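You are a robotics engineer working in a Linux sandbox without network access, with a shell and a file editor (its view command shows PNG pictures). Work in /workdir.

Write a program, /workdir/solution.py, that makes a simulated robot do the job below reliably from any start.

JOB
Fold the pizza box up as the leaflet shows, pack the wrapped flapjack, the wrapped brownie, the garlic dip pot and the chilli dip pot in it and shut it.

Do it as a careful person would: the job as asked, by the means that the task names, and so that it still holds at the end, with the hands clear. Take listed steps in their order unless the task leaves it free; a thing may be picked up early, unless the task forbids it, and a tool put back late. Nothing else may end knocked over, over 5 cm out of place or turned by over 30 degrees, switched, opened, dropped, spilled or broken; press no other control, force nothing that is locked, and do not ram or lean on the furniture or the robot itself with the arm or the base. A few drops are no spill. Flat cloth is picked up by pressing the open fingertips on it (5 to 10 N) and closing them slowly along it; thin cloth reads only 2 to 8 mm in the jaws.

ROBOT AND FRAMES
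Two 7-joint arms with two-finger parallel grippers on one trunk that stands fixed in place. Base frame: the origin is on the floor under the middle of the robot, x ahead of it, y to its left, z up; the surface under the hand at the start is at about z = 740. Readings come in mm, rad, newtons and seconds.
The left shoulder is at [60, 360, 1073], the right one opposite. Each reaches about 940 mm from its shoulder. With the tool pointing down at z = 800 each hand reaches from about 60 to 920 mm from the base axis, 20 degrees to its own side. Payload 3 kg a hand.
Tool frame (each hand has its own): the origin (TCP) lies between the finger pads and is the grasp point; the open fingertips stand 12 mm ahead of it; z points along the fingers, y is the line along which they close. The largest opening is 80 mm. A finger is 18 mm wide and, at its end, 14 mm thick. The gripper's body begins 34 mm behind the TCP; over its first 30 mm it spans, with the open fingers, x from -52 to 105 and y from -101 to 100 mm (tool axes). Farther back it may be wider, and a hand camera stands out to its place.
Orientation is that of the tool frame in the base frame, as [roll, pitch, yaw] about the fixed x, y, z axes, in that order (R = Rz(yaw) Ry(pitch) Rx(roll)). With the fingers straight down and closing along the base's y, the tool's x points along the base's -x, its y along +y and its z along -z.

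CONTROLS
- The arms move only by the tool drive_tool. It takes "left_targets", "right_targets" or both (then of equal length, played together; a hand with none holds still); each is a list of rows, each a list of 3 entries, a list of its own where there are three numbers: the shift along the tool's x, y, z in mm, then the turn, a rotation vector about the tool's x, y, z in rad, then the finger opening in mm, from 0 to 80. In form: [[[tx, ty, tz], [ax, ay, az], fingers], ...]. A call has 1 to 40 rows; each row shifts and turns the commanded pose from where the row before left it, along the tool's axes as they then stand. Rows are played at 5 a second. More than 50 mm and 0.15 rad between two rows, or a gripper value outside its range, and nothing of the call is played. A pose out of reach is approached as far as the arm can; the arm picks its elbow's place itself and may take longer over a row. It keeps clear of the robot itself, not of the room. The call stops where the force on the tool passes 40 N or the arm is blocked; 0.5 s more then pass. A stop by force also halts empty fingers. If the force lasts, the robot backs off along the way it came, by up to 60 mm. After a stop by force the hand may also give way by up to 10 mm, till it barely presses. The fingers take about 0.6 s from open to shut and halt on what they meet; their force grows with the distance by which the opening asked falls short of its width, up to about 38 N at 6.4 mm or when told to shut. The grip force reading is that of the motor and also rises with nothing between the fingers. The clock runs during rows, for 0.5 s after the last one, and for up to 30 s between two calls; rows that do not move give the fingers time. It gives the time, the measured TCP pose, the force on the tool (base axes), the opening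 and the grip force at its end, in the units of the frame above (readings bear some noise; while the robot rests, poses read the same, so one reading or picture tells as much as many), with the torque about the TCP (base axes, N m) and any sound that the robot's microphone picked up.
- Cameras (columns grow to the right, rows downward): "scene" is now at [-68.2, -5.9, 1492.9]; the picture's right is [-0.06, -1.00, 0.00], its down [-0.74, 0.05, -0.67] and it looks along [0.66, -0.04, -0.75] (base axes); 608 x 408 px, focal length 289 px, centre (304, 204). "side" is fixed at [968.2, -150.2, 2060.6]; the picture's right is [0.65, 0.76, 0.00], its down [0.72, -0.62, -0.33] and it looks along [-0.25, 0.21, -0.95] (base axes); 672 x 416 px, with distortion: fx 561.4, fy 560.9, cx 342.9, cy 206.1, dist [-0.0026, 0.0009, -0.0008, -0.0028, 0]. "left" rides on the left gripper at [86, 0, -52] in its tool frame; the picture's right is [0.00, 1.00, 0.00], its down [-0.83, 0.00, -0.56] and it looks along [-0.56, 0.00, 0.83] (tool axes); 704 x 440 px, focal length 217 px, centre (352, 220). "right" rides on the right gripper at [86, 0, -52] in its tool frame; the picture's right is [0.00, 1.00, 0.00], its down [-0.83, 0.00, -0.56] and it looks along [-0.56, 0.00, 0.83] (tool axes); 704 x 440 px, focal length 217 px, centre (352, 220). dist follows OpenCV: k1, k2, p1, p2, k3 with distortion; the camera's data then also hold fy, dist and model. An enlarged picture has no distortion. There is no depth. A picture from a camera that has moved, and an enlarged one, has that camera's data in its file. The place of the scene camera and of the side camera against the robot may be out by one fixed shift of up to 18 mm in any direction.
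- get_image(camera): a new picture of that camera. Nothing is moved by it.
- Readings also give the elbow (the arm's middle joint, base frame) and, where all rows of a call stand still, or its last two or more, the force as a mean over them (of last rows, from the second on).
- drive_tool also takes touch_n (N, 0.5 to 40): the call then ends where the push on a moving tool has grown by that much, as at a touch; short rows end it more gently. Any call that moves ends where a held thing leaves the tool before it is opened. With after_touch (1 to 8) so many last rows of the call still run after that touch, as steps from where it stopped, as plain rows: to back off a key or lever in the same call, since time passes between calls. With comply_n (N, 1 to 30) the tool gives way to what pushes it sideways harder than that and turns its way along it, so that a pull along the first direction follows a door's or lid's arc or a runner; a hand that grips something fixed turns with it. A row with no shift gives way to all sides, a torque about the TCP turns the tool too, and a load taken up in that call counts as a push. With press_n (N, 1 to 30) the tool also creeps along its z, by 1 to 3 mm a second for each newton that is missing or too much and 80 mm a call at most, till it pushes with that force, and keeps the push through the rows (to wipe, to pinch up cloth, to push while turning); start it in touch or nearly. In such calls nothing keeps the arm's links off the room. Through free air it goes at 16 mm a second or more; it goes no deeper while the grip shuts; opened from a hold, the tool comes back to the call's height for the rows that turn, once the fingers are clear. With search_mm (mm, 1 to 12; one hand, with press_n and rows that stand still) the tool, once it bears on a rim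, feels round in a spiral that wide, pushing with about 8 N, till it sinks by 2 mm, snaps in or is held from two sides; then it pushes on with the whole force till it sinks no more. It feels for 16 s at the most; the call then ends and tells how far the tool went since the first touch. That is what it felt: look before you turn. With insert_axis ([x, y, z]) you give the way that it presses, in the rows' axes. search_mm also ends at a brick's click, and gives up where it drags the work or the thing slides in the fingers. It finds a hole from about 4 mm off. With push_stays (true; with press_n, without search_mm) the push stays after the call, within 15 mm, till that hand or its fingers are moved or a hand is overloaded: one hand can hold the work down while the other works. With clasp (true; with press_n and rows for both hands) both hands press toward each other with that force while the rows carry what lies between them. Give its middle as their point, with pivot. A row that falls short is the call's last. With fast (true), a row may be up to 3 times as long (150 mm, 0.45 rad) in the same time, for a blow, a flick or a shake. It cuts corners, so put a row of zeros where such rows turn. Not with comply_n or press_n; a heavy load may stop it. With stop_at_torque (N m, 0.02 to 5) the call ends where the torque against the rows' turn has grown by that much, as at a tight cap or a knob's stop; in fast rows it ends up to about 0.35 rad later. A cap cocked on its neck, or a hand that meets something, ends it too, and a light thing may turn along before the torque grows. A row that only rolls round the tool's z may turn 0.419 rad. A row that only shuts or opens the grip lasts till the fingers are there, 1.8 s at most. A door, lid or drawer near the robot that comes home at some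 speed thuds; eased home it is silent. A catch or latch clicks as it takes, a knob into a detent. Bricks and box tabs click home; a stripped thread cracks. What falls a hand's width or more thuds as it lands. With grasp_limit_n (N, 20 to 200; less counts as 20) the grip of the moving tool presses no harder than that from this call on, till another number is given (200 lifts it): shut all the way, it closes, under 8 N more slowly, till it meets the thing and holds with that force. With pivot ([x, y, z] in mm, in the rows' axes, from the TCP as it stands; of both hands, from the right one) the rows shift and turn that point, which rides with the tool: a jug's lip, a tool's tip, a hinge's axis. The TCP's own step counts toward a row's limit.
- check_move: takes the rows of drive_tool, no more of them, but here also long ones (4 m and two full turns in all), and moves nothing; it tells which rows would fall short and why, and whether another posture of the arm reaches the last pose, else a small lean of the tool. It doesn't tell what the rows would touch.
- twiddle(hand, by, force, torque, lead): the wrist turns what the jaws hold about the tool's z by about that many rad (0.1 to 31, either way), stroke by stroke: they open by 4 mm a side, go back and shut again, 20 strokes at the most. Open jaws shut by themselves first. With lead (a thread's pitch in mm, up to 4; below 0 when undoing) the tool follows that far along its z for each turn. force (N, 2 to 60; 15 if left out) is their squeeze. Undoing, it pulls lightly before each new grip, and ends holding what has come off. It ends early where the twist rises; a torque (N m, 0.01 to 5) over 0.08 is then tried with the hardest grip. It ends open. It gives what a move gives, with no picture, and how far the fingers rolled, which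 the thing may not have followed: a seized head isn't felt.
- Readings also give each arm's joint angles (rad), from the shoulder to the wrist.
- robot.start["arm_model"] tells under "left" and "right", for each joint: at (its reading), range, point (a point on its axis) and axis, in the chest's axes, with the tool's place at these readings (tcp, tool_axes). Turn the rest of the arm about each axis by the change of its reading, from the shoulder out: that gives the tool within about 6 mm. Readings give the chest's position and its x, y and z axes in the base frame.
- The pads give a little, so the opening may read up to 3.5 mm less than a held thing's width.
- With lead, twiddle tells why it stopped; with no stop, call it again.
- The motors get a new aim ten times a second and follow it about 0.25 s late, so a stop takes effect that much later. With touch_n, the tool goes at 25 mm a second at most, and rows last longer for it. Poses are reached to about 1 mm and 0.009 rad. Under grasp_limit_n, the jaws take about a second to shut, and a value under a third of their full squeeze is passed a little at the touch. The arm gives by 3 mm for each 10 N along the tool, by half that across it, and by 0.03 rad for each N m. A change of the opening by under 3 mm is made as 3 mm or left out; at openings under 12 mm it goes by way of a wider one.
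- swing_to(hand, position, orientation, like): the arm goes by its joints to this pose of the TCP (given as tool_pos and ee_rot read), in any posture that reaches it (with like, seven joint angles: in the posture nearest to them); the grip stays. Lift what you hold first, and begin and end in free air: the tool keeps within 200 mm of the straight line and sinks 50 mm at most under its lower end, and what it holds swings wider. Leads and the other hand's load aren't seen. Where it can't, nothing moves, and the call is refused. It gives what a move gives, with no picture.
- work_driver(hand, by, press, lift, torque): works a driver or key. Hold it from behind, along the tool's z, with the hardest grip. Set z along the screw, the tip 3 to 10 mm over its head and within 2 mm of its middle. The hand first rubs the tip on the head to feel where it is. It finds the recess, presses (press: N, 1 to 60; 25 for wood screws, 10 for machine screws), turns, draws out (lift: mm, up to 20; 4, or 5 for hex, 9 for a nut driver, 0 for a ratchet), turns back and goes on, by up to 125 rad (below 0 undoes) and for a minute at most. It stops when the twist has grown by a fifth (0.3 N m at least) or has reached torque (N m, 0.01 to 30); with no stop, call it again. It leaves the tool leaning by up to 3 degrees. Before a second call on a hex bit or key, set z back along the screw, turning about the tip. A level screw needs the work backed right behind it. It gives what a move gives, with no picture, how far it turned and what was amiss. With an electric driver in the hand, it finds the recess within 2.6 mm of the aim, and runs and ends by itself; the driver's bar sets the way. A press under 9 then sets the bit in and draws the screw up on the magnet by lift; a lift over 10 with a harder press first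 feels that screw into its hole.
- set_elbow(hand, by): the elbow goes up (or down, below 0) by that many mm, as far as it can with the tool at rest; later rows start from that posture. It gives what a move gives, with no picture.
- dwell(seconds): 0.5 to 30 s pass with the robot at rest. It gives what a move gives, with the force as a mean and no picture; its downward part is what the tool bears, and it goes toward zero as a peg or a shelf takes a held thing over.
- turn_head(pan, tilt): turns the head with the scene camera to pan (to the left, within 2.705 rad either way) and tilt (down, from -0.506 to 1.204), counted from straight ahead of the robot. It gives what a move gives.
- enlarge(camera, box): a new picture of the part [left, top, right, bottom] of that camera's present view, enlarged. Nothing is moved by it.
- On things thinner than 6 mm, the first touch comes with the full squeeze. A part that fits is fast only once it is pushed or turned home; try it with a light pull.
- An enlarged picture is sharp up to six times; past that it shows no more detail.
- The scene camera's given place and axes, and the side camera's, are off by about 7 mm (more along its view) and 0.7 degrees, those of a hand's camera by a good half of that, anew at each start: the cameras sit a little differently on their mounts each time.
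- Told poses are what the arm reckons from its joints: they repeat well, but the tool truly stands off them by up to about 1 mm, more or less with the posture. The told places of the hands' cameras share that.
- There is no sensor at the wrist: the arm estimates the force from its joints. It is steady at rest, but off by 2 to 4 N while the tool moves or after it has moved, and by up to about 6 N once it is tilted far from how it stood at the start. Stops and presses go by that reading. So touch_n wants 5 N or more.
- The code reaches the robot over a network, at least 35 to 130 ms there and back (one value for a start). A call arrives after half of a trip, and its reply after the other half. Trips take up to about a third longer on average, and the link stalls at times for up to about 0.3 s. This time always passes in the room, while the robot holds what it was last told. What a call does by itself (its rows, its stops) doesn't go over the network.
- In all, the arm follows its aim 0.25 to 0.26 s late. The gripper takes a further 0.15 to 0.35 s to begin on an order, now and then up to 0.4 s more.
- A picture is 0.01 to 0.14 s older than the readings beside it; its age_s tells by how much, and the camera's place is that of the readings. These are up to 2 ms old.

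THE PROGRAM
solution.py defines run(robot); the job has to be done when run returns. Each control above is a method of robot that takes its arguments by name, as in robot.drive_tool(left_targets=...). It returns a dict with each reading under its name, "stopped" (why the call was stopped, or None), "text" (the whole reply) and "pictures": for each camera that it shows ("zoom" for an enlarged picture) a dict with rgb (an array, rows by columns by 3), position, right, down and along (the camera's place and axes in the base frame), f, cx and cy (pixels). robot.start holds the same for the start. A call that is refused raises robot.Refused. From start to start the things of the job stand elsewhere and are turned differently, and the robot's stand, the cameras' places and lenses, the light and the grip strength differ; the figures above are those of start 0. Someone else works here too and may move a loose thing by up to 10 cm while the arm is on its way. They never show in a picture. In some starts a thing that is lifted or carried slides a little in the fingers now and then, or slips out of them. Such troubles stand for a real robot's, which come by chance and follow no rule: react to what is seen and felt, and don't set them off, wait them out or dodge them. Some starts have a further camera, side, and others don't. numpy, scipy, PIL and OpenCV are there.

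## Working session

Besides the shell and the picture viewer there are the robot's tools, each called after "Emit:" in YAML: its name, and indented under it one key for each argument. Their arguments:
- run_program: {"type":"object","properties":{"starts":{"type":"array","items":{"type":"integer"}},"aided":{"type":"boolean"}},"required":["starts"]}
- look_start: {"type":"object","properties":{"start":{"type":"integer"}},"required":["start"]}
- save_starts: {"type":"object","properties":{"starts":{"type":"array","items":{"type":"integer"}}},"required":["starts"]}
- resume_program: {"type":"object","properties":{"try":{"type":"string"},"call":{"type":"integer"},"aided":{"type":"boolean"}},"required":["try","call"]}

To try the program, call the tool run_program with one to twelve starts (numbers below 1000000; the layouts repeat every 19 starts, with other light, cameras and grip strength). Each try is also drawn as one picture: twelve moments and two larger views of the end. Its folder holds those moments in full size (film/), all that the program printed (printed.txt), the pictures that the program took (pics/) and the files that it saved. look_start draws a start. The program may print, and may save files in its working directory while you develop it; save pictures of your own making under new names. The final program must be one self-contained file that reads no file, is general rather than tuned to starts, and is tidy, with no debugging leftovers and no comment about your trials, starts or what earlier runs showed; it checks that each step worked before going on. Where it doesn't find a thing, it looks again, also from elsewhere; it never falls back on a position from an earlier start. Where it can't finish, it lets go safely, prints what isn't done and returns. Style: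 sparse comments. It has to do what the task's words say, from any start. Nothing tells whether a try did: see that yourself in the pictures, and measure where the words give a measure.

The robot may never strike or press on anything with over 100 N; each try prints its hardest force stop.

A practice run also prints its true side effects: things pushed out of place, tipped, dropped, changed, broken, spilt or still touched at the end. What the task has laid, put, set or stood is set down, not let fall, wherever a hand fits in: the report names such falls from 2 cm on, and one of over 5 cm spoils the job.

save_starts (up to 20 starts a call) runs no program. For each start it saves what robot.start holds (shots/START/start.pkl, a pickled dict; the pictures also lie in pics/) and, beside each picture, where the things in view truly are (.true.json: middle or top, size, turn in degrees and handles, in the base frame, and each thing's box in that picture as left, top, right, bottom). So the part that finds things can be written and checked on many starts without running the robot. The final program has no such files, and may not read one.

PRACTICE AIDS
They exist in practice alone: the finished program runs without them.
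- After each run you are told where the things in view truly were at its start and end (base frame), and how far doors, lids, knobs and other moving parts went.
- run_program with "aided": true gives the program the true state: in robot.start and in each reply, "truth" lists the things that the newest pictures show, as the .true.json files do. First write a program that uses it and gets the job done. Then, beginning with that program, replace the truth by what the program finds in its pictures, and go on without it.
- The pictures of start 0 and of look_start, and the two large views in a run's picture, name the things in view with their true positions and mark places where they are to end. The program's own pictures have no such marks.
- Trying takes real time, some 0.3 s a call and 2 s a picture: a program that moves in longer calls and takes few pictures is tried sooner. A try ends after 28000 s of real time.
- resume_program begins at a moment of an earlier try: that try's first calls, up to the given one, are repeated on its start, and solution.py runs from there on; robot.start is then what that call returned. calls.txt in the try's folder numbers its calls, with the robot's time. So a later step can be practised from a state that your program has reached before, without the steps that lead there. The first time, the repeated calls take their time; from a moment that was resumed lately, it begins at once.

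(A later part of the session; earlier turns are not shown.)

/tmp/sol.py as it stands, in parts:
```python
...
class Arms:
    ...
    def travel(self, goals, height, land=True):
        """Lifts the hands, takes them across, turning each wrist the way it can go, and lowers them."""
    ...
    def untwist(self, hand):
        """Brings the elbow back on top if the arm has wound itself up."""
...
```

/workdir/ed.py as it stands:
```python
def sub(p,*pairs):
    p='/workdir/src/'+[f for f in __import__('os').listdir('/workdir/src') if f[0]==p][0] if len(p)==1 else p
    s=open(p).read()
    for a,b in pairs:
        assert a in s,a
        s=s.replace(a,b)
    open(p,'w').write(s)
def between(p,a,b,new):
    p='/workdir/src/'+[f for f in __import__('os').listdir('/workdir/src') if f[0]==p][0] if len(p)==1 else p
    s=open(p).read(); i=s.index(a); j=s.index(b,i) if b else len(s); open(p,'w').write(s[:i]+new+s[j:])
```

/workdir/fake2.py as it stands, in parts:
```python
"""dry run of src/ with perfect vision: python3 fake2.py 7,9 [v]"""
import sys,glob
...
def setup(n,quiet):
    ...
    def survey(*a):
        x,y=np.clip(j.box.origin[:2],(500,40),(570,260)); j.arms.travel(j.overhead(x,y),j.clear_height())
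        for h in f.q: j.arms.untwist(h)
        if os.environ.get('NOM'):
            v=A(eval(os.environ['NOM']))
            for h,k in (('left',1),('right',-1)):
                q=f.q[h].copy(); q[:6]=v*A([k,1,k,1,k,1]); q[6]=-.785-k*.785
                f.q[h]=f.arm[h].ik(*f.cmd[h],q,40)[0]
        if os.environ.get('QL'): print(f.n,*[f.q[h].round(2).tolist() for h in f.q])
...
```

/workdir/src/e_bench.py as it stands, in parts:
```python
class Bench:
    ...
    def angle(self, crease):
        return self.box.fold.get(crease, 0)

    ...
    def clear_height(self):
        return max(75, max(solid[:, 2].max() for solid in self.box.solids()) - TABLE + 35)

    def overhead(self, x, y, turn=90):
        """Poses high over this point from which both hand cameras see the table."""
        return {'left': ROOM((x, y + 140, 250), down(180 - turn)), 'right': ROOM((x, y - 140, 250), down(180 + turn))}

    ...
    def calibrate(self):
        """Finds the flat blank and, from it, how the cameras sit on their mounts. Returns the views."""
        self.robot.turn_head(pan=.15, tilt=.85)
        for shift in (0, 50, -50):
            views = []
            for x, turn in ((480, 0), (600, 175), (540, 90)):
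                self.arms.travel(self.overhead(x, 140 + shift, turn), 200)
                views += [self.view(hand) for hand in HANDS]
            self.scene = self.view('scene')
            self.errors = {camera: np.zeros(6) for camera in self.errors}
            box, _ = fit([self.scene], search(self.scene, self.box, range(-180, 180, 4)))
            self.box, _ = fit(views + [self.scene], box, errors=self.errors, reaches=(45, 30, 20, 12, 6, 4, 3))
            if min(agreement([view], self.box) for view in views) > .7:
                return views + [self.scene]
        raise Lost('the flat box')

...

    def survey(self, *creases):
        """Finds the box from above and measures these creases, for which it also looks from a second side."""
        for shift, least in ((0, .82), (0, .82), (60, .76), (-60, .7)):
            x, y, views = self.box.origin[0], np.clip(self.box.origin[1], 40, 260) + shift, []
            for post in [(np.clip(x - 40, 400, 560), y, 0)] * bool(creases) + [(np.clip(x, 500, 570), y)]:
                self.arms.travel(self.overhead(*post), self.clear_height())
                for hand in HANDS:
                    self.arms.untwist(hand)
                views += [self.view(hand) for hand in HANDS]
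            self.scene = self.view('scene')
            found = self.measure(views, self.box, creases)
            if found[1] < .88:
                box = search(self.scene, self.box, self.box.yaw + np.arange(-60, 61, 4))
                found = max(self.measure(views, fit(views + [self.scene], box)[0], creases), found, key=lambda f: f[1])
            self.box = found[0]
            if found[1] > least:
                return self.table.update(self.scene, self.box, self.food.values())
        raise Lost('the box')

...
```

```bash
cd /workdir; python3 - <<'E'
from ed import *
sub('fake2.py',('''        x,y=np.clip(j.box.origin[:2],(500,40),(570,260)); j.arms.travel(j.overhead(x,y),j.clear_height())
        for h in f.q: j.arms.untwist(h)
''','''        x,y=j.box.origin[0],np.clip(j.box.origin[1],40,260)
        for post in [(np.clip(x-40,400,560),y,0)]*bool(a)+[(np.clip(x,500,570),y)]:
            j.arms.travel(j.overhead(*post),j.clear_height())
            for h in f.q: j.arms.untwist(h)
'''))
E
timeout 580 ./F2 2>&1 | tail -40 | sed -E 's/first side eased.*\| time/ time/' | cut -c1-200
```

```text
!! call 68 fold_ears:997 r: err 0 j2 0.87 [57 74 0 40]
7: [605 203 90]  time 589 calls 253 low [26 26 0 22] issues 1 j6 -0.02@116 -0.39@133 swings 3 j5 1.6@246 1.1@144
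!! call 68 fold_ears:997 r: err 0 j2 0.79 [57 57 3 40]
8: [590 200 71]  time 584 calls 253 low [26 23 3 22] issues 1 j6 0.04@116 -0.37@133 swings 3 j5 1.6@246 1.0@144
!! call 33 l: err 0 j2 0.95 [67 13 8 30]
9: [658 279 1]  time 593 calls 255 low [26 13 8 22] issues 1 j6 0.0@117 -0.36@134 swings 5 j5 1.6@248 0.9@145
!! call 33 l: err 0 j2 0.84 [66 13 8 31]
!! call 62 fold_ears:997 l: err 0 j4 0.38 [56 95 0 41]
!! call 69 fold_ears:997 r: err 0 j2 0.61 [ 56 83 -15 40]
10: [668 189 -5]  time 596 calls 255 low [ 25 13 -15 22] issues 4 j6 0.08@117 -0.28@139 swings 5 j5 1.6@247 1.1@145
!! call 49 raise_side:970 r: err 0 j2 0.69 [29 61 -3 30]
!! call 50 raise_side:972 r: err 0 j2 0.69 [27 61 -4 30]
!! call 51 raise_side:976 r: err 0 j2 0.71 [34 61 -1 30]
11: [623 152 -11]  time 608 calls 260 low [26 22 -4 22] issues 3 j6 0.06@66 -0.25@144 swings 5 j5 1.6@251 1.4@246
!! call 61 fold_ears:997 l: err 0 j4 0.38 [57 60 -3 41]
!! call 68 fold_ears:997 r: err 0 j2 0.57 [ 57 53 -18 40]
!! call 69 fold_ears:999 r: err 0 j2 0.71 [64 58 -9 40]
12: [573 243 15]  time 587 calls 254 low [ 25 19 -18 22] issues 3 j6 0.1@7 -0.36@134 swings 4 j5 1.6@117 0.9@243
!! call 68 fold_ears:997 r: err 0 j2 0.79 [57 54 2 40]
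13: [570 191 60]  time 588 calls 253 low [27 25 2 22] issues 1 j6 0.08@116 -0.18@133 swings 3 j5 1.6@246 0.6@167
!! call 61 fold_ears:997 l: err 0 j4 0.39 [57 93 1 40]
!! call 68 fold_ears:997 r: err 0 j2 0.71 [ 57 81 -14 40]
!! call 69 fold_ears:999 r: err 0 j2 0.81 [64 87 -6 40]
14: [621 213 128]  time 598 calls 256 low [ 26 26 -14 22] issues 3 j6 0.04@118 -0.26@140 swings 6 j5 1.6@248 0.6@186
!! call 48 r: err 0 j2 0.62 [67 78 -1 30]
!! call 49 raise_side:970 r: err 0 j2 0.59 [29 70 -7 30]
!! call 50 raise_side:972 r: err 0 j2 0.58 [27 70 -7 30]
15: [622 104 6]  time 601 calls 259 low [26 25 -7 22] issues 5 j6 -0.02@66 -0.58@149 swings 4 j5 1.6@251 2.8@149
!! call 45 raise_side:970 r: err 0 j2 0.60 [29 53 4 30]
!! call 46 raise_side:972 r: err 0 j2 0.60 [27 53 3 30]
!! call 47 raise_side:976 r: err 0 j2 0.62 [34 52 6 30]
16: [574 161 8]  time 604 calls 257 low [26 19 3 22] issues 4 j6 0.07@62 -0.36@142 swings 7 j5 1.6@120 0.8@148
!! call 61 fold_ears:997 l: err 0 j4 0.37 [57 77 -1 39]
!! call 68 fold_ears:997 r: err 0 j2 0.66 [ 57 72 -15 40]
!! call 69 fold_ears:999 r: err 0 j2 0.77 [64 76 -7 40]
17: [631 217 125]  time 595 calls 256 low [ 26 26 -15 22] issues 3 j6 0.03@119 -0.35@141 swings 6 j5 1.6@249 0.7@147
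!! call 42 raise_side:968 r: err 0 j2 0.57 [77 98 5 30]
!! call 43 r: err 0 j2 0.54 [66 91 -5 30]
!! call 44 raise_side:970 r: err 0 j2 0.52 [28 84 -8 30]
18: [593 166 28]  time 592 calls 253 low [ 26 22 -11 22] issues 7 j6 0.03@116 -0.27@138 swings 3 j5 1.6@246 1.0@242
```

```bash
cd /workdir; python3 - <<'E'
from ed import *
sub('e',('''            x, y, views = self.box.origin[0], np.clip(self.box.origin[1], 40, 260) + shift, []
            for post in [(np.clip(x - 40, 400, 560), y, 0)] * bool(creases) + [(np.clip(x, 500, 570), y)]:
''','''            views = []
            for post in self.posts(shift)[not creases:]:
'''),
('''    def survey(self, *creases):
        """Finds the box from above and measures these creases, for which it also looks from a second side."""
''','''    def posts(self, shift):
        """A point beside the box, from which its creases show end on, and one over it."""
        x, y = self.box.origin[0], np.clip(self.box.origin[1], 40, 260) + shift
        beside = (min(x + 190, 630), min(y + 80, 270)) if self.angle('back') > 20 else (max(x - 170, 410), y)
        return [beside, (np.clip(x, 500, 570), y)]

    def survey(self, *creases):
        """Finds the box and measures these creases."""
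'''))
sub('fake2.py',('''        x,y=j.box.origin[0],np.clip(j.box.origin[1],40,260)
        for post in [(np.clip(x-40,400,560),y,0)]*bool(a)+[(np.clip(x,500,570),y)]:
''','''        for post in j.posts(0)[not a:]:
'''))
E
timeout 580 ./F2 2>&1 | tail -40 | sed -E 's/first side eased.*\| time/ time/' | cut -c1-200
```

```text
0: [676 190 -6]  time 563 calls 255 low [26 23 16 22] issues 0 j6 0.09@62 -0.33@141 swings 5 j5 1.3@248 1.0@244
1: [602 187 29]  time 567 calls 257 low [26 22 10 22] issues 0 j6 -0.03@120 -0.34@142 swings 7 j5 1.5@249 1.2@245
!! call 250 lower_lid:1271<shut_lid:1276 r: err 0 j4 0.85 [32 78 3 28]
2: [675 82 3]  time 565 calls 255 low [26 35 3 22] issues 1 j6 0.02@118 -0.46@135 swings 5 j5 1.4@241 1.4@135
!! call 119 tip_over:1017<raise_back:1095 l: err 0 j2 0.02 [150 244 245 71]
3: [633 116 46]  time 564 calls 255 low [26 27 19 22] issues 1 j6 0.0@119 -0.26@141 swings 5 j5 1.4@242 1.0@244
4: [596 150 -9]  time 575 calls 261 low [26 23 17 22] issues 0 j6 -0.03@125 -0.34@147 swings 6 j5 1.5@254 1.0@250
5: [626 213 34]  time 565 calls 256 low [26 23 8 22] issues 0 j6 0.06@119 -0.38@137 swings 6 j5 1.5@249 0.6@27
6: [646 158 83]  time 555 calls 253 low [26 22 11 22] issues 0 j6 0.05@116 -0.31@134 swings 3 j5 1.4@246 0.9@242
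7: [605 203 90]  time 559 calls 254 low [26 22 11 22] issues 0 j6 -0.03@117 -0.33@134 swings 4 j5 1.5@246 1.2@242
!! call 32 l: err 0 j2 0.92 [67 14 9 31]
8: [590 200 71]  time 551 calls 253 low [26 14 9 22] issues 1 j6 -0.03@117 -0.34@139 swings 3 j5 1.5@246 1.1@242
9: [658 279 1]  time 564 calls 256 low [26 26 10 22] issues 0 j6 0.0@118 -0.34@136 swings 6 j5 1.5@249 0.5@27
10: [668 189 -5]  time 568 calls 256 low [26 27 9 22] issues 0 j6 -0.01@119 -0.26@141 swings 6 j5 1.4@248 1.3@243
11: [623 152 -11]  time 578 calls 261 low [26 24 16 22] issues 0 j6 -0.01@124 -0.25@146 swings 6 j5 1.4@253 1.2@249
12: [573 243 15]  time 563 calls 256 low [26 24 18 22] issues 0 j6 -0.03@119 -0.34@141 swings 6 j5 1.5@248 1.2@244
13: [570 191 60]  time 564 calls 256 low [26 22 9 22] issues 0 j6 0.01@119 -0.18@136 swings 6 j5 1.5@249 0.6@245
14: [621 213 128]  time 556 calls 252 low [26 26 21 22] issues 0 j6 -0.0@116 -0.26@138 swings 2 j5 1.4@245 0.5@241
!! call 256 lower_lid:1270<shut_lid:1276 r: err 0 j4 0.81 [33 89 2 28]
!! call 257 lower_lid:1271<shut_lid:1276 r: err 0 j4 0.87 [32 75 -3 28]
15: [622 104 6]  time 578 calls 262 low [26 33 -3 22] issues 2 j6 -0.02@67 -0.45@147 swings 7 j5 1.4@258 1.4@249
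16: [574 161 8]  time 567 calls 255 low [26 23 16 22] issues 0 j6 -0.01@119 -0.35@141 swings 5 j5 1.5@248 0.6@244
17: [631 217 125]  time 555 calls 253 low [26 23 14 22] issues 0 j6 -0.02@116 -0.35@139 swings 3 j5 1.5@246 1.1@242
18: [593 166 28]  time 569 calls 256 low [26 24 10 22] issues 0 j6 -0.01@119 -0.25@141 swings 6 j5 1.4@248 1.2@244
```

```bash
cd /workdir; cat fake2.py | sed -n 1,15p | cut -c1-220; grep -n "def swing_to" -A14 fake.py | cut -c1-200; nproc; grep -h "untwist" runs/070_start*/log.txt | sed -E 's/.*survey:765 //; s/F\[[^]]*\]//; s/ +/ /g' | head -24
```

```text
"""dry run of src/ with perfect vision: python3 fake2.py 7,9 [v]"""
import sys,glob
exec(open('fake.py').read().split("if __name__")[0])
SRC=''.join(open(f).read() for f in sorted(glob.glob('src/[a-f]_*.py')))
open('/tmp/sol.py','w').write(SRC)
G={}; exec(compile(SRC,'solution.py','exec'),G)
Job,Arms,Box,Frame,View=[G[k] for k in('Job','Arms','Box','Frame','View')]
def setup(n,quiet):
    f=Fake(n,quiet); j=Job(f); T={t['name']:t for t in f.start['truth']}; t=T['pizza box']
    V={c:View(c,f.start['pictures'][c],np.eye(3) if c=='scene' else j.arms.pose(c)[1],np.zeros(6),None,G['robot_solids'](j.arms,c)) for c in ('scene','left','right')}
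    j.box=Box((*t['centre'][:2],t['yaw']),{}); b=G['search'](V['scene'],j.box,[t['yaw']])
    G['fit'](list(V.values()),b,errors=j.errors,reaches=(30,22,16,10,6,4,3))
    j.food={k:Frame.flat(*T[k]['centre'][:2],T[k]['yaw'],750) for k in G['FOOD']}; j.packed=set()
    j.table.update(V['scene'],j.box,j.food.values())
    j.glance=lambda h:None; j.find_food=lambda n:j.food[n]; j.see_food=lambda n,g,h:([j.arms.travel({'left':j.parked('left'),'right':Frame.flat(*g.origin[:2],h)((0,a,85),G['down'](0),60)},85,land=False) for a in (0,60,-6
74:    def swing_to(s,hand,position,orientation,like=None):
75-        s.n+=1; s.t+=3; s.sw+=1; s.cmd[hand]=(A(position),Rot.from_euler('xyz',orientation).as_matrix()); s.q[hand],e,m=s.arm[hand].ik(*s.cmd[hand],A(like),40); assert e<2; return s.reply()
76-    def dwell(s,seconds): s.t+=seconds; return s.reply()
77-    def turn_head(s,**k): return s.reply()
78-    def get_image(s,camera): return s.reply(pictures={camera:s.start['pictures'][camera]})
79-    def enlarge(s,camera,box): return s.reply(pictures={'zoom':s.start['pictures'][camera]})
80-if __name__=='__main__':
81-    src=open('solution.py').read(); os.makedirs('/tmp/fk',exist_ok=True)
82-    for n in sys.argv[1].split(','):
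83-        os.chdir('/workdir'); f=Fake(int(n),quiet=len(sys.argv)<3); os.chdir('/tmp/fk'); G={'FAKE':True}; exec(compile(src,'solution.py','exec'),G); G['run'](f); print(n,'time',round(f.t),'calls',f
2
l[140 0 250]o0g19 [ 0.2 -0. -0.2 2.3 -0. 0.9 -1.5] 
r[ -14 -140 250]o0g19 [ 0.3 0.3 0.3 1.8 -0.1 1. -0.8] 
l[140 6 250]o0g32 [ 0.1 -0. 0. 2.3 0. 0.9 -1.4] 
l[-24 138 250]o0g33 [ 0.2 -0.1 0. 2.4 0. 0.9 -1.4] 
l[ 37 137 250]o0g32 [ 0.7 -0.2 -0.4 2.4 -0.1 0.9 -1.2] 
r[ 3 -141 250]o70 [ 0.2 0. 0.4 2.2 -0. 0.9 -1. ] 
l[139 16 250]o0g22 [ 0.1 -0.1 -0.2 2.3 -0. 0.9 -1.6] 
r[ 13 -140 251]o0g18 [ 0.5 0.4 0.3 1.7 -0.1 1.1 -0.8] 
r[-138 -20 250]o80 [ 0.6 0.5 0.2 1.6 -0.1 1.1 -0.8] 
l[136 52 250]o0g28 [ 0.6 0. -0.3 2.2 0. 0.9 -1.3] 
r[ 27 -138 250]o0g28 [ 0.3 0.2 0.3 2. -0.1 0.9 -0.9] 
r[-139 -12 250]o0 [ 0.6 0.5 0.2 1.6 -0.1 1.1 -0.8] 
l[ 78 132 250]o50 [-0.3 -0.2 0.5 2.5 0.1 0.9 -1.4] 
r[-140 0 250]o80 [ 0.5 0.4 0.3 1.6 -0.1 1.1 -0.8] 
r[-140 -5 251]o80 [ 0.6 0.5 0.2 1.6 -0.1 1.1 -0.7] 
```

```bash
cd /workdir; ls; wc -l src/*; cat build
```

```text
F2
L
L2
R
S
build
dev.py
e1.py
e10.py
e11.py
e12.py
e13.py
e2.py
e3.py
e4.py
e5.py
e6.py
e7.py
e8.py
e9.py
ed.py
fake.py
fake2.py
feas.py
geom.py
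gl.py
head.py
jc.py
keep_051.py
kin.py
lay.py
lay2.py
lay3.py
lib0.py
lib1.py
mk.sh
mont.py
ops1.py
ops2.py
ops3.py
ops4.py
ops5.py
ov.py
over.py
pics
rect.py
rect2.py
rectify.py
runs
shots
solution.py
src
start0
stat.py
summ.py
t1.py
t2.py
t3.py
t4.py
t5.py
t6.py
t7.py
t8.py
thumb.py
tm.py
topmap.py
v
vv.py
x1.py
x2.py
x3.py
x4.py
  234 src/a_base.py
   71 src/b_model.py
  261 src/c_sight.py
  135 src/d_plan.py
  216 src/e_bench.py
  434 src/f_job.py
 1351 total
#!/usr/bin/env python3
"""./build            final
   ./build dev [until=STEP] [from=RUN:STEP]"""
import sys,glob,pickle,zlib,base64
s=''.join(open(f).read() for f in sorted(glob.glob('/workdir/src/[a-f]_*.py')))
if 'dev' in sys.argv:
    o=dict(a.split('=',1) for a in sys.argv[1:] if '=' in a); R=None
    if 'from' in o:
        run,step=o['from'].split(':'); d=sorted(glob.glob(f'/workdir/runs/{run}') or glob.glob(f'/workdir/runs/{run}*'))[0]
        S=pickle.loads(zlib.decompress(open(d+'/states.pkl','rb').read())); k=[k for k in S if k.startswith(step)][0]
        R=base64.b64encode(zlib.compress(pickle.dumps((k,*S[k])))).decode(); print('resume',d[14:],'call',S[k][0],k)
    s+=open('/workdir/over.py').read()+f"UNTIL={o.get('until')!r}\nRESUME={R!r}\n"
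    if 'extra' in o: s+=open(o['extra']).read()
compile(s,'solution.py','exec'); open('/workdir/solution.py','w').write(s)
```

```bash
cd /workdir; cat src/a_base* src/b_model*
```

```text
"""Folds the pizza box as the leaflet shows, packs the four sides and shuts it.

Lengths are in mm, angles in degrees. The box frame has its origin under the middle of the
base, x across the box, y toward the lid and z up.
"""
import re
from contextlib import suppress
from functools import partial
from itertools import zip_longest
from typing import NamedTuple

import cv2
import numpy as np
from numpy.linalg import norm
from scipy.spatial.transform import Rotation

TABLE = 740.0
HANDS = ('left', 'right')
OTHER = {'left': 'right', 'right': 'left'}
HEADING = {'left': 115, 'right': 245}  # where the hand camera stands with the wrist mid-range
TIP = (0, 0, 12)
STILL = [(None, None, None)]


class Trouble(Exception):
    """A step did not go as planned."""


class Lost(Exception):
    """A thing cannot be found."""


def vec(*values):
    return np.array(values, float)


def sin(a):
    return np.sin(np.radians(a))


def cos(a):
    return np.cos(np.radians(a))


def wrap(a, span=360):
    return (a + span / 2) % span - span / 2


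def rot_x(a):
    return np.array([[1, 0, 0], [0, cos(a), -sin(a)], [0, sin(a), cos(a)]])


def rot_y(a):
    return np.array([[cos(a), 0, sin(a)], [0, 1, 0], [-sin(a), 0, cos(a)]])


def rot_z(a):
    return np.array([[cos(a), -sin(a), 0], [sin(a), cos(a), 0], [0, 0, 1]])


def turned(rotvec):
    return Rotation.from_rotvec(rotvec).as_matrix()


def turn_between(start, end):
    return Rotation.from_matrix(start.T @ end).as_rotvec()


def down(head, lean=0, toward=None):
    """Fingers down, camera on the side `head`, wrist leaning to the side `toward`."""
    toward = head if toward is None else toward
    return rot_z(toward) @ rot_y(lean) @ rot_z(head - toward) @ np.diag([1., -1, -1])


class Frame:
    def __init__(self, origin, axes):
        self.origin, self.axes = np.asarray(origin, float), axes
        self.yaw = np.degrees(np.arctan2(axes[1, 0], axes[0, 0]))

    @staticmethod
    def flat(x, y, yaw, z=TABLE):
        return Frame((x, y, z), rot_z(yaw))

    @property
    def place(self):
        return vec(*self.origin[:2], self.yaw)

    def point(self, p):
        return self.origin + np.asarray(p, float) @ self.axes.T

    def local(self, p):
        return (np.asarray(p, float) - self.origin) @ self.axes

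    def sub(self, x, y, yaw=0):
        return Frame(self.point((x, y, 0)), self.axes @ rot_z(yaw))

    def hinged(self, pivot, rotation):
        """This frame after a turn about one of its points."""
        return Frame(self.point(pivot - rotation @ pivot), self.axes @ rotation)

    def __call__(self, p, rotation, opening=None, at=TIP):
        """The waypoint that puts the tool's point `at` on the point p of this frame."""
        rotation = self.axes @ rotation
        return self.point(p) - rotation @ np.asarray(at, float), rotation, opening


ROOM = Frame.flat(0, 0, 0)


class Arms:
    """Drives the hands through waypoints (position, rotation, opening); None keeps a value."""

    def __init__(self, robot):
        self.robot, self.reading, self.clicks = robot, robot.start, 0
        self.aim = {h: self.pose(h) for h in HANDS}
        self.grip = {h: float(np.clip(self.opening(h), 0, 80)) for h in HANDS}

    def pose(self, hand):
        rotation = Rotation.from_euler('xyz', self.reading[hand + '_ee_rot']).as_matrix()
        return vec(*self.reading[hand + '_tool_pos']), rotation

    def tip(self, hand):
        position, rotation = self.pose(hand)
        return position + rotation @ TIP

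    def force(self, hand):
        return vec(*self.reading.get(hand + '_mean force', self.reading[hand + '_ft_force']))

    def load(self, hand):
        return norm(self.force(hand))

    def opening(self, hand):
        return self.reading[hand + '_opening']

    def wait(self, seconds):
        self.reading = self.robot.dwell(seconds=seconds)

    def spread(self, ways, step):
        """One waypoint for each row; the hands reach their n-th waypoints together."""
        rows = {hand: [(*self.aim[hand], self.grip[hand])] for hand in ways}
        for stage in zip_longest(*ways.values(), fillvalue=STILL[0]):
            legs = {}
            for hand, goal in zip(ways, stage):
                p, rotation, _ = last = rows[hand][-1]
                q, end, grip = [old if new is None else new for old, new in zip(last, goal)]
                legs[hand] = p, rotation, q - p, turn_between(rotation, end), float(np.clip(grip, 0, 80))
            n = 1 + int(max(max(norm(leg[2]) / step, norm(leg[3]) / .145) for leg in legs.values()) - 1e-6)
            for hand, (p, rotation, shift, turn, grip) in legs.items():
                rows[hand] += [(p + shift * k, rotation @ turned(turn * k), grip) for k in np.arange(1, n + 1) / n]
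        return {hand: way[1:] for hand, way in rows.items()}

    def go(self, ways, step=45, **options):
        """Plays the ways together. Raises Trouble where a hand is stopped or falls short."""
        rows, targets = self.spread(ways, step), {}
        for hand, way in rows.items():
            targets[hand + '_targets'] = [
                [((q - p) @ rotation).tolist(), turn_between(rotation, end).tolist(), grip]
                for (p, rotation, *_), (q, end, grip) in zip([self.aim[hand], *way], way[:40])]
        self.reading = self.robot.drive_tool(**targets, **options)
        text, stopped = self.reading['text'], self.reading['stopped'] or ''
        self.clicks += sum(line.count('click') for line in text.split('\n') if line.startswith('heard'))
        played = min(40, len(way))
        for hand, way in rows.items():
            *self.aim[hand], self.grip[hand] = way[played - 1]
        short = re.search(r'out of reach.*?row (\d+).*short by ([\d.]+) mm and ([\d.]+) rad', text)
        if stopped or short:
            idle = {hand: [(*self.aim[hand], None)] * len(way) for hand in HANDS if hand not in ways}
            self.aim.update({hand: self.pose(hand) for hand in (HANDS if stopped else ways)})
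            if 'left the tool' in stopped and self.grip['left' if 'left hand' in stopped else 'right']:
                played = min(played, int(re.search(r'row (\d+)', stopped)[1])) - 1
                rows.update(idle)
            elif not stopped and float(short[2]) < 3 and float(short[3]) < .1:
                played = int(short[1])
            else:
                raise Trouble(stopped or 'a pose is out of reach')
        if played < len(way):
            self.go({hand: way[played:] for hand, way in rows.items()}, step, **options)

    def up(self, hand, height):
        p, rotation = self.aim[hand]
        rise = max(0, TABLE + height - (p + rotation @ TIP)[2])
        return [(p + (0, 0, rise * k), rotation, None) for k in (.4, 1)]

    def travel(self, goals, height, land=True):
        """Lifts the hands, takes them across, turning each wrist the way it can go, and lowers them."""
        ways = {}
        for hand, (goal, end, opening) in goals.items():
            way = self.up(hand, height)
            p, rotation, _ = way[-1]
            over = goal + (0, 0, max(0, TABLE + height - (goal + end @ TIP)[2]))
            a, b = [HEADING[hand] + wrap(np.degrees(np.arctan2(r[0, 1], -r[1, 1])) - HEADING[hand])
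                    for r in (rotation, end)]
            half = rotation @ turned(turn_between(rotation, end) / 2) if abs(a - b) < 120 else down((a + b) / 2)
            ways[hand] = way + [((p + over) / 2, half, opening), (over, end, opening)]
            ways[hand] += [(goal + (over - goal) * k, end, opening) for k in (.2, .06, 0)] * land
        self.go(ways)
        for hand in () if land else goals:
            (p, rotation), (q, end) = self.aim[hand], self.pose(hand)
            if norm(p - q) > 3 or norm(turn_between(rotation, end)) > .03:
                self.aim[hand] = q, end

    def untwist(self, hand):
        """Brings the elbow back on top if the arm has wound itself up."""
        joints, (p, rotation) = self.reading[hand + '_joint angles'], self.aim[hand]
        if max(abs(joints[0] - joints[2]) / 2, abs(joints[4])) > .8 or abs(joints[1] * joints[2]) > .25 or joints[5] < 0:
            with suppress(self.robot.Refused):
                self.reading = self.robot.swing_to(
                    hand=hand, position=p.tolist(), orientation=Rotation.from_matrix(rotation).as_euler('xyz').tolist(),
                    like=[0, 0, 0, 2.2, 0, .9, joints[6]])
                self.aim[hand] = self.pose(hand)

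    def press(self, hands, newtons):
        """Lowers hands that hover just over the card until each pushes with that force."""
        def lowered(hand, by):
            return self.aim[hand][0] - (0, 0, by), self.aim[hand][1], None
        free = {h: self.force(h)[2] for h in hands}
        self.go({h: [lowered(h, by) for by in np.linspace(3, 5 + newtons / 3, 3 + int(newtons / 5))] + STILL * 2
                 for h in hands}, step=5)
        for _ in range(6):
            lack = {h: newtons + free[h] - self.force(h)[2] for h in hands}
            if max(map(abs, lack.values())) < 3.5:
                return
            self.go({h: [lowered(h, np.clip(lack[h] / 2.6, -4, 4))] + STILL * 2 for h in hands})
        raise Trouble('no firm touch')

    def bear(self, hand, pose, depth, newtons):
        """Goes to pose(depth), and deeper, until the hand pushes sideways with that force; returns the depth."""
        for _ in range(4):
            self.go({hand: [pose(depth)] + STILL * 2}, step=5)
            lack = newtons - norm(self.force(hand)[:2])
            if lack < 2:
                return depth
            depth += min(3.5, lack / 1.2)
        raise Trouble('no hold on the edge')


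def mirrored(x, y):
    """A symmetrical outline from its right half."""
    return list(zip(x, y)) + [(-a, b) for a, b in zip(x, y)][::-1]


def prism(outline, low, high):
    return np.array([(x, y, z) for z in (low, high) for x, y in outline], float)


def block(xs, ys, zs):
    return prism([(x, y) for x in xs for y in ys], *zs)


def border(outline, gap):
    """Points along a convex outline, each with the direction that leads out of it."""
    corners, found = vec(*outline), []
    for a, b in zip(corners, np.roll(corners, -1, 0)):
        length = norm(b - a)
        out = vec(b[1] - a[1], a[0] - b[0]) / length
        out *= np.sign(out @ (a - corners.mean(0)))
        count = int(length / gap)
        found += [(*(a + (b - a) * (i + .5) / count), *out) for i in range(count)]
    return np.array(found)


# name: parent, a point of the crease, the heading from the crease onto the panel, the flat outline
PANELS = {
    'base': (None, None, None, mirrored((91.5, 91.5), (-96.5, 96.5))),
    'front': ('base', (0, -96.5), -90, mirrored((93, 93), (-135.6, -96.5))),
    'top': ('front', (0, -135.6), -90, mirrored((90, 90), (-142.4, -135.6))),
    'inner': ('top', (0, -142.4), -90, mirrored((86.5, 89.5), (-180, -142.4))),
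    'back': ('base', (0, 96.5), 90, mirrored((92, 92), (96.5, 135.6))),
    'lid': ('back', (0, 135.6), 90, mirrored((88, 88), (135.6, 318.3))),
    'flap': ('lid', (0, 318.3), 90, mirrored((82.7, 71.3), (318.3, 349))),
}
for _side, _heading in ((1, 0), (-1, 180)):
    for _name, _parent, _crease, _toward, _outline in (
            ('side', 'base', (91.5, 0), _heading, ((91.5, -93.3), (130.8, -93.3), (130.8, 93.3), (91.5, 93.3))),
            ('front ear', ('side', _side), (0, -93.3), -90,
             ((94, -93.3), (128.7, -93.3), (128.7, -125), (119, -143.5), (94, -143.5))),
            ('back ear', ('side', _side), (0, 93.3), 90,
             ((94, 93.3), (128.7, 93.3), (128.7, 121), (119, 139.5), (94, 139.5))),
            ('wing', 'lid', (86.5, 0), _heading,
             ((86.5, 140), (99, 146), (110, 158), (118.5, 175), (118.5, 300), (86.5, 312)))):
        PANELS[_name, _side] = (_parent, (_side * _crease[0], _crease[1]), _toward,
                                [(_side * x, y) for x, y in _outline])
CARD = 2.8
SLABS = {name: prism(panel[3], 0, CARD) for name, panel in PANELS.items()}
BORDERS = {name: border(panel[3], 5) for name, panel in PANELS.items()}


class Box(Frame):
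    """The place of the box and the angle of each of its creases."""

    def __init__(self, place, fold):
        super().__init__((*place[:2], TABLE), rot_z(place[2]))
        self.fold, self.panels = fold, {}
        for name, (parent, crease, heading, _) in PANELS.items():
            self.panels[name] = self if parent is None else self.panels[parent].hinged(
                vec(*crease, CARD / 2), rot_z(heading) @ rot_y(-fold.get(name, 0)) @ rot_z(-heading))

    def at(self, place):
        return Box(place, self.fold)

    def bent(self, angles):
        return Box(self.place, {**self.fold, **angles})

    def solids(self):
        return [frame.point(SLABS[name]) for name, frame in self.panels.items()]
```

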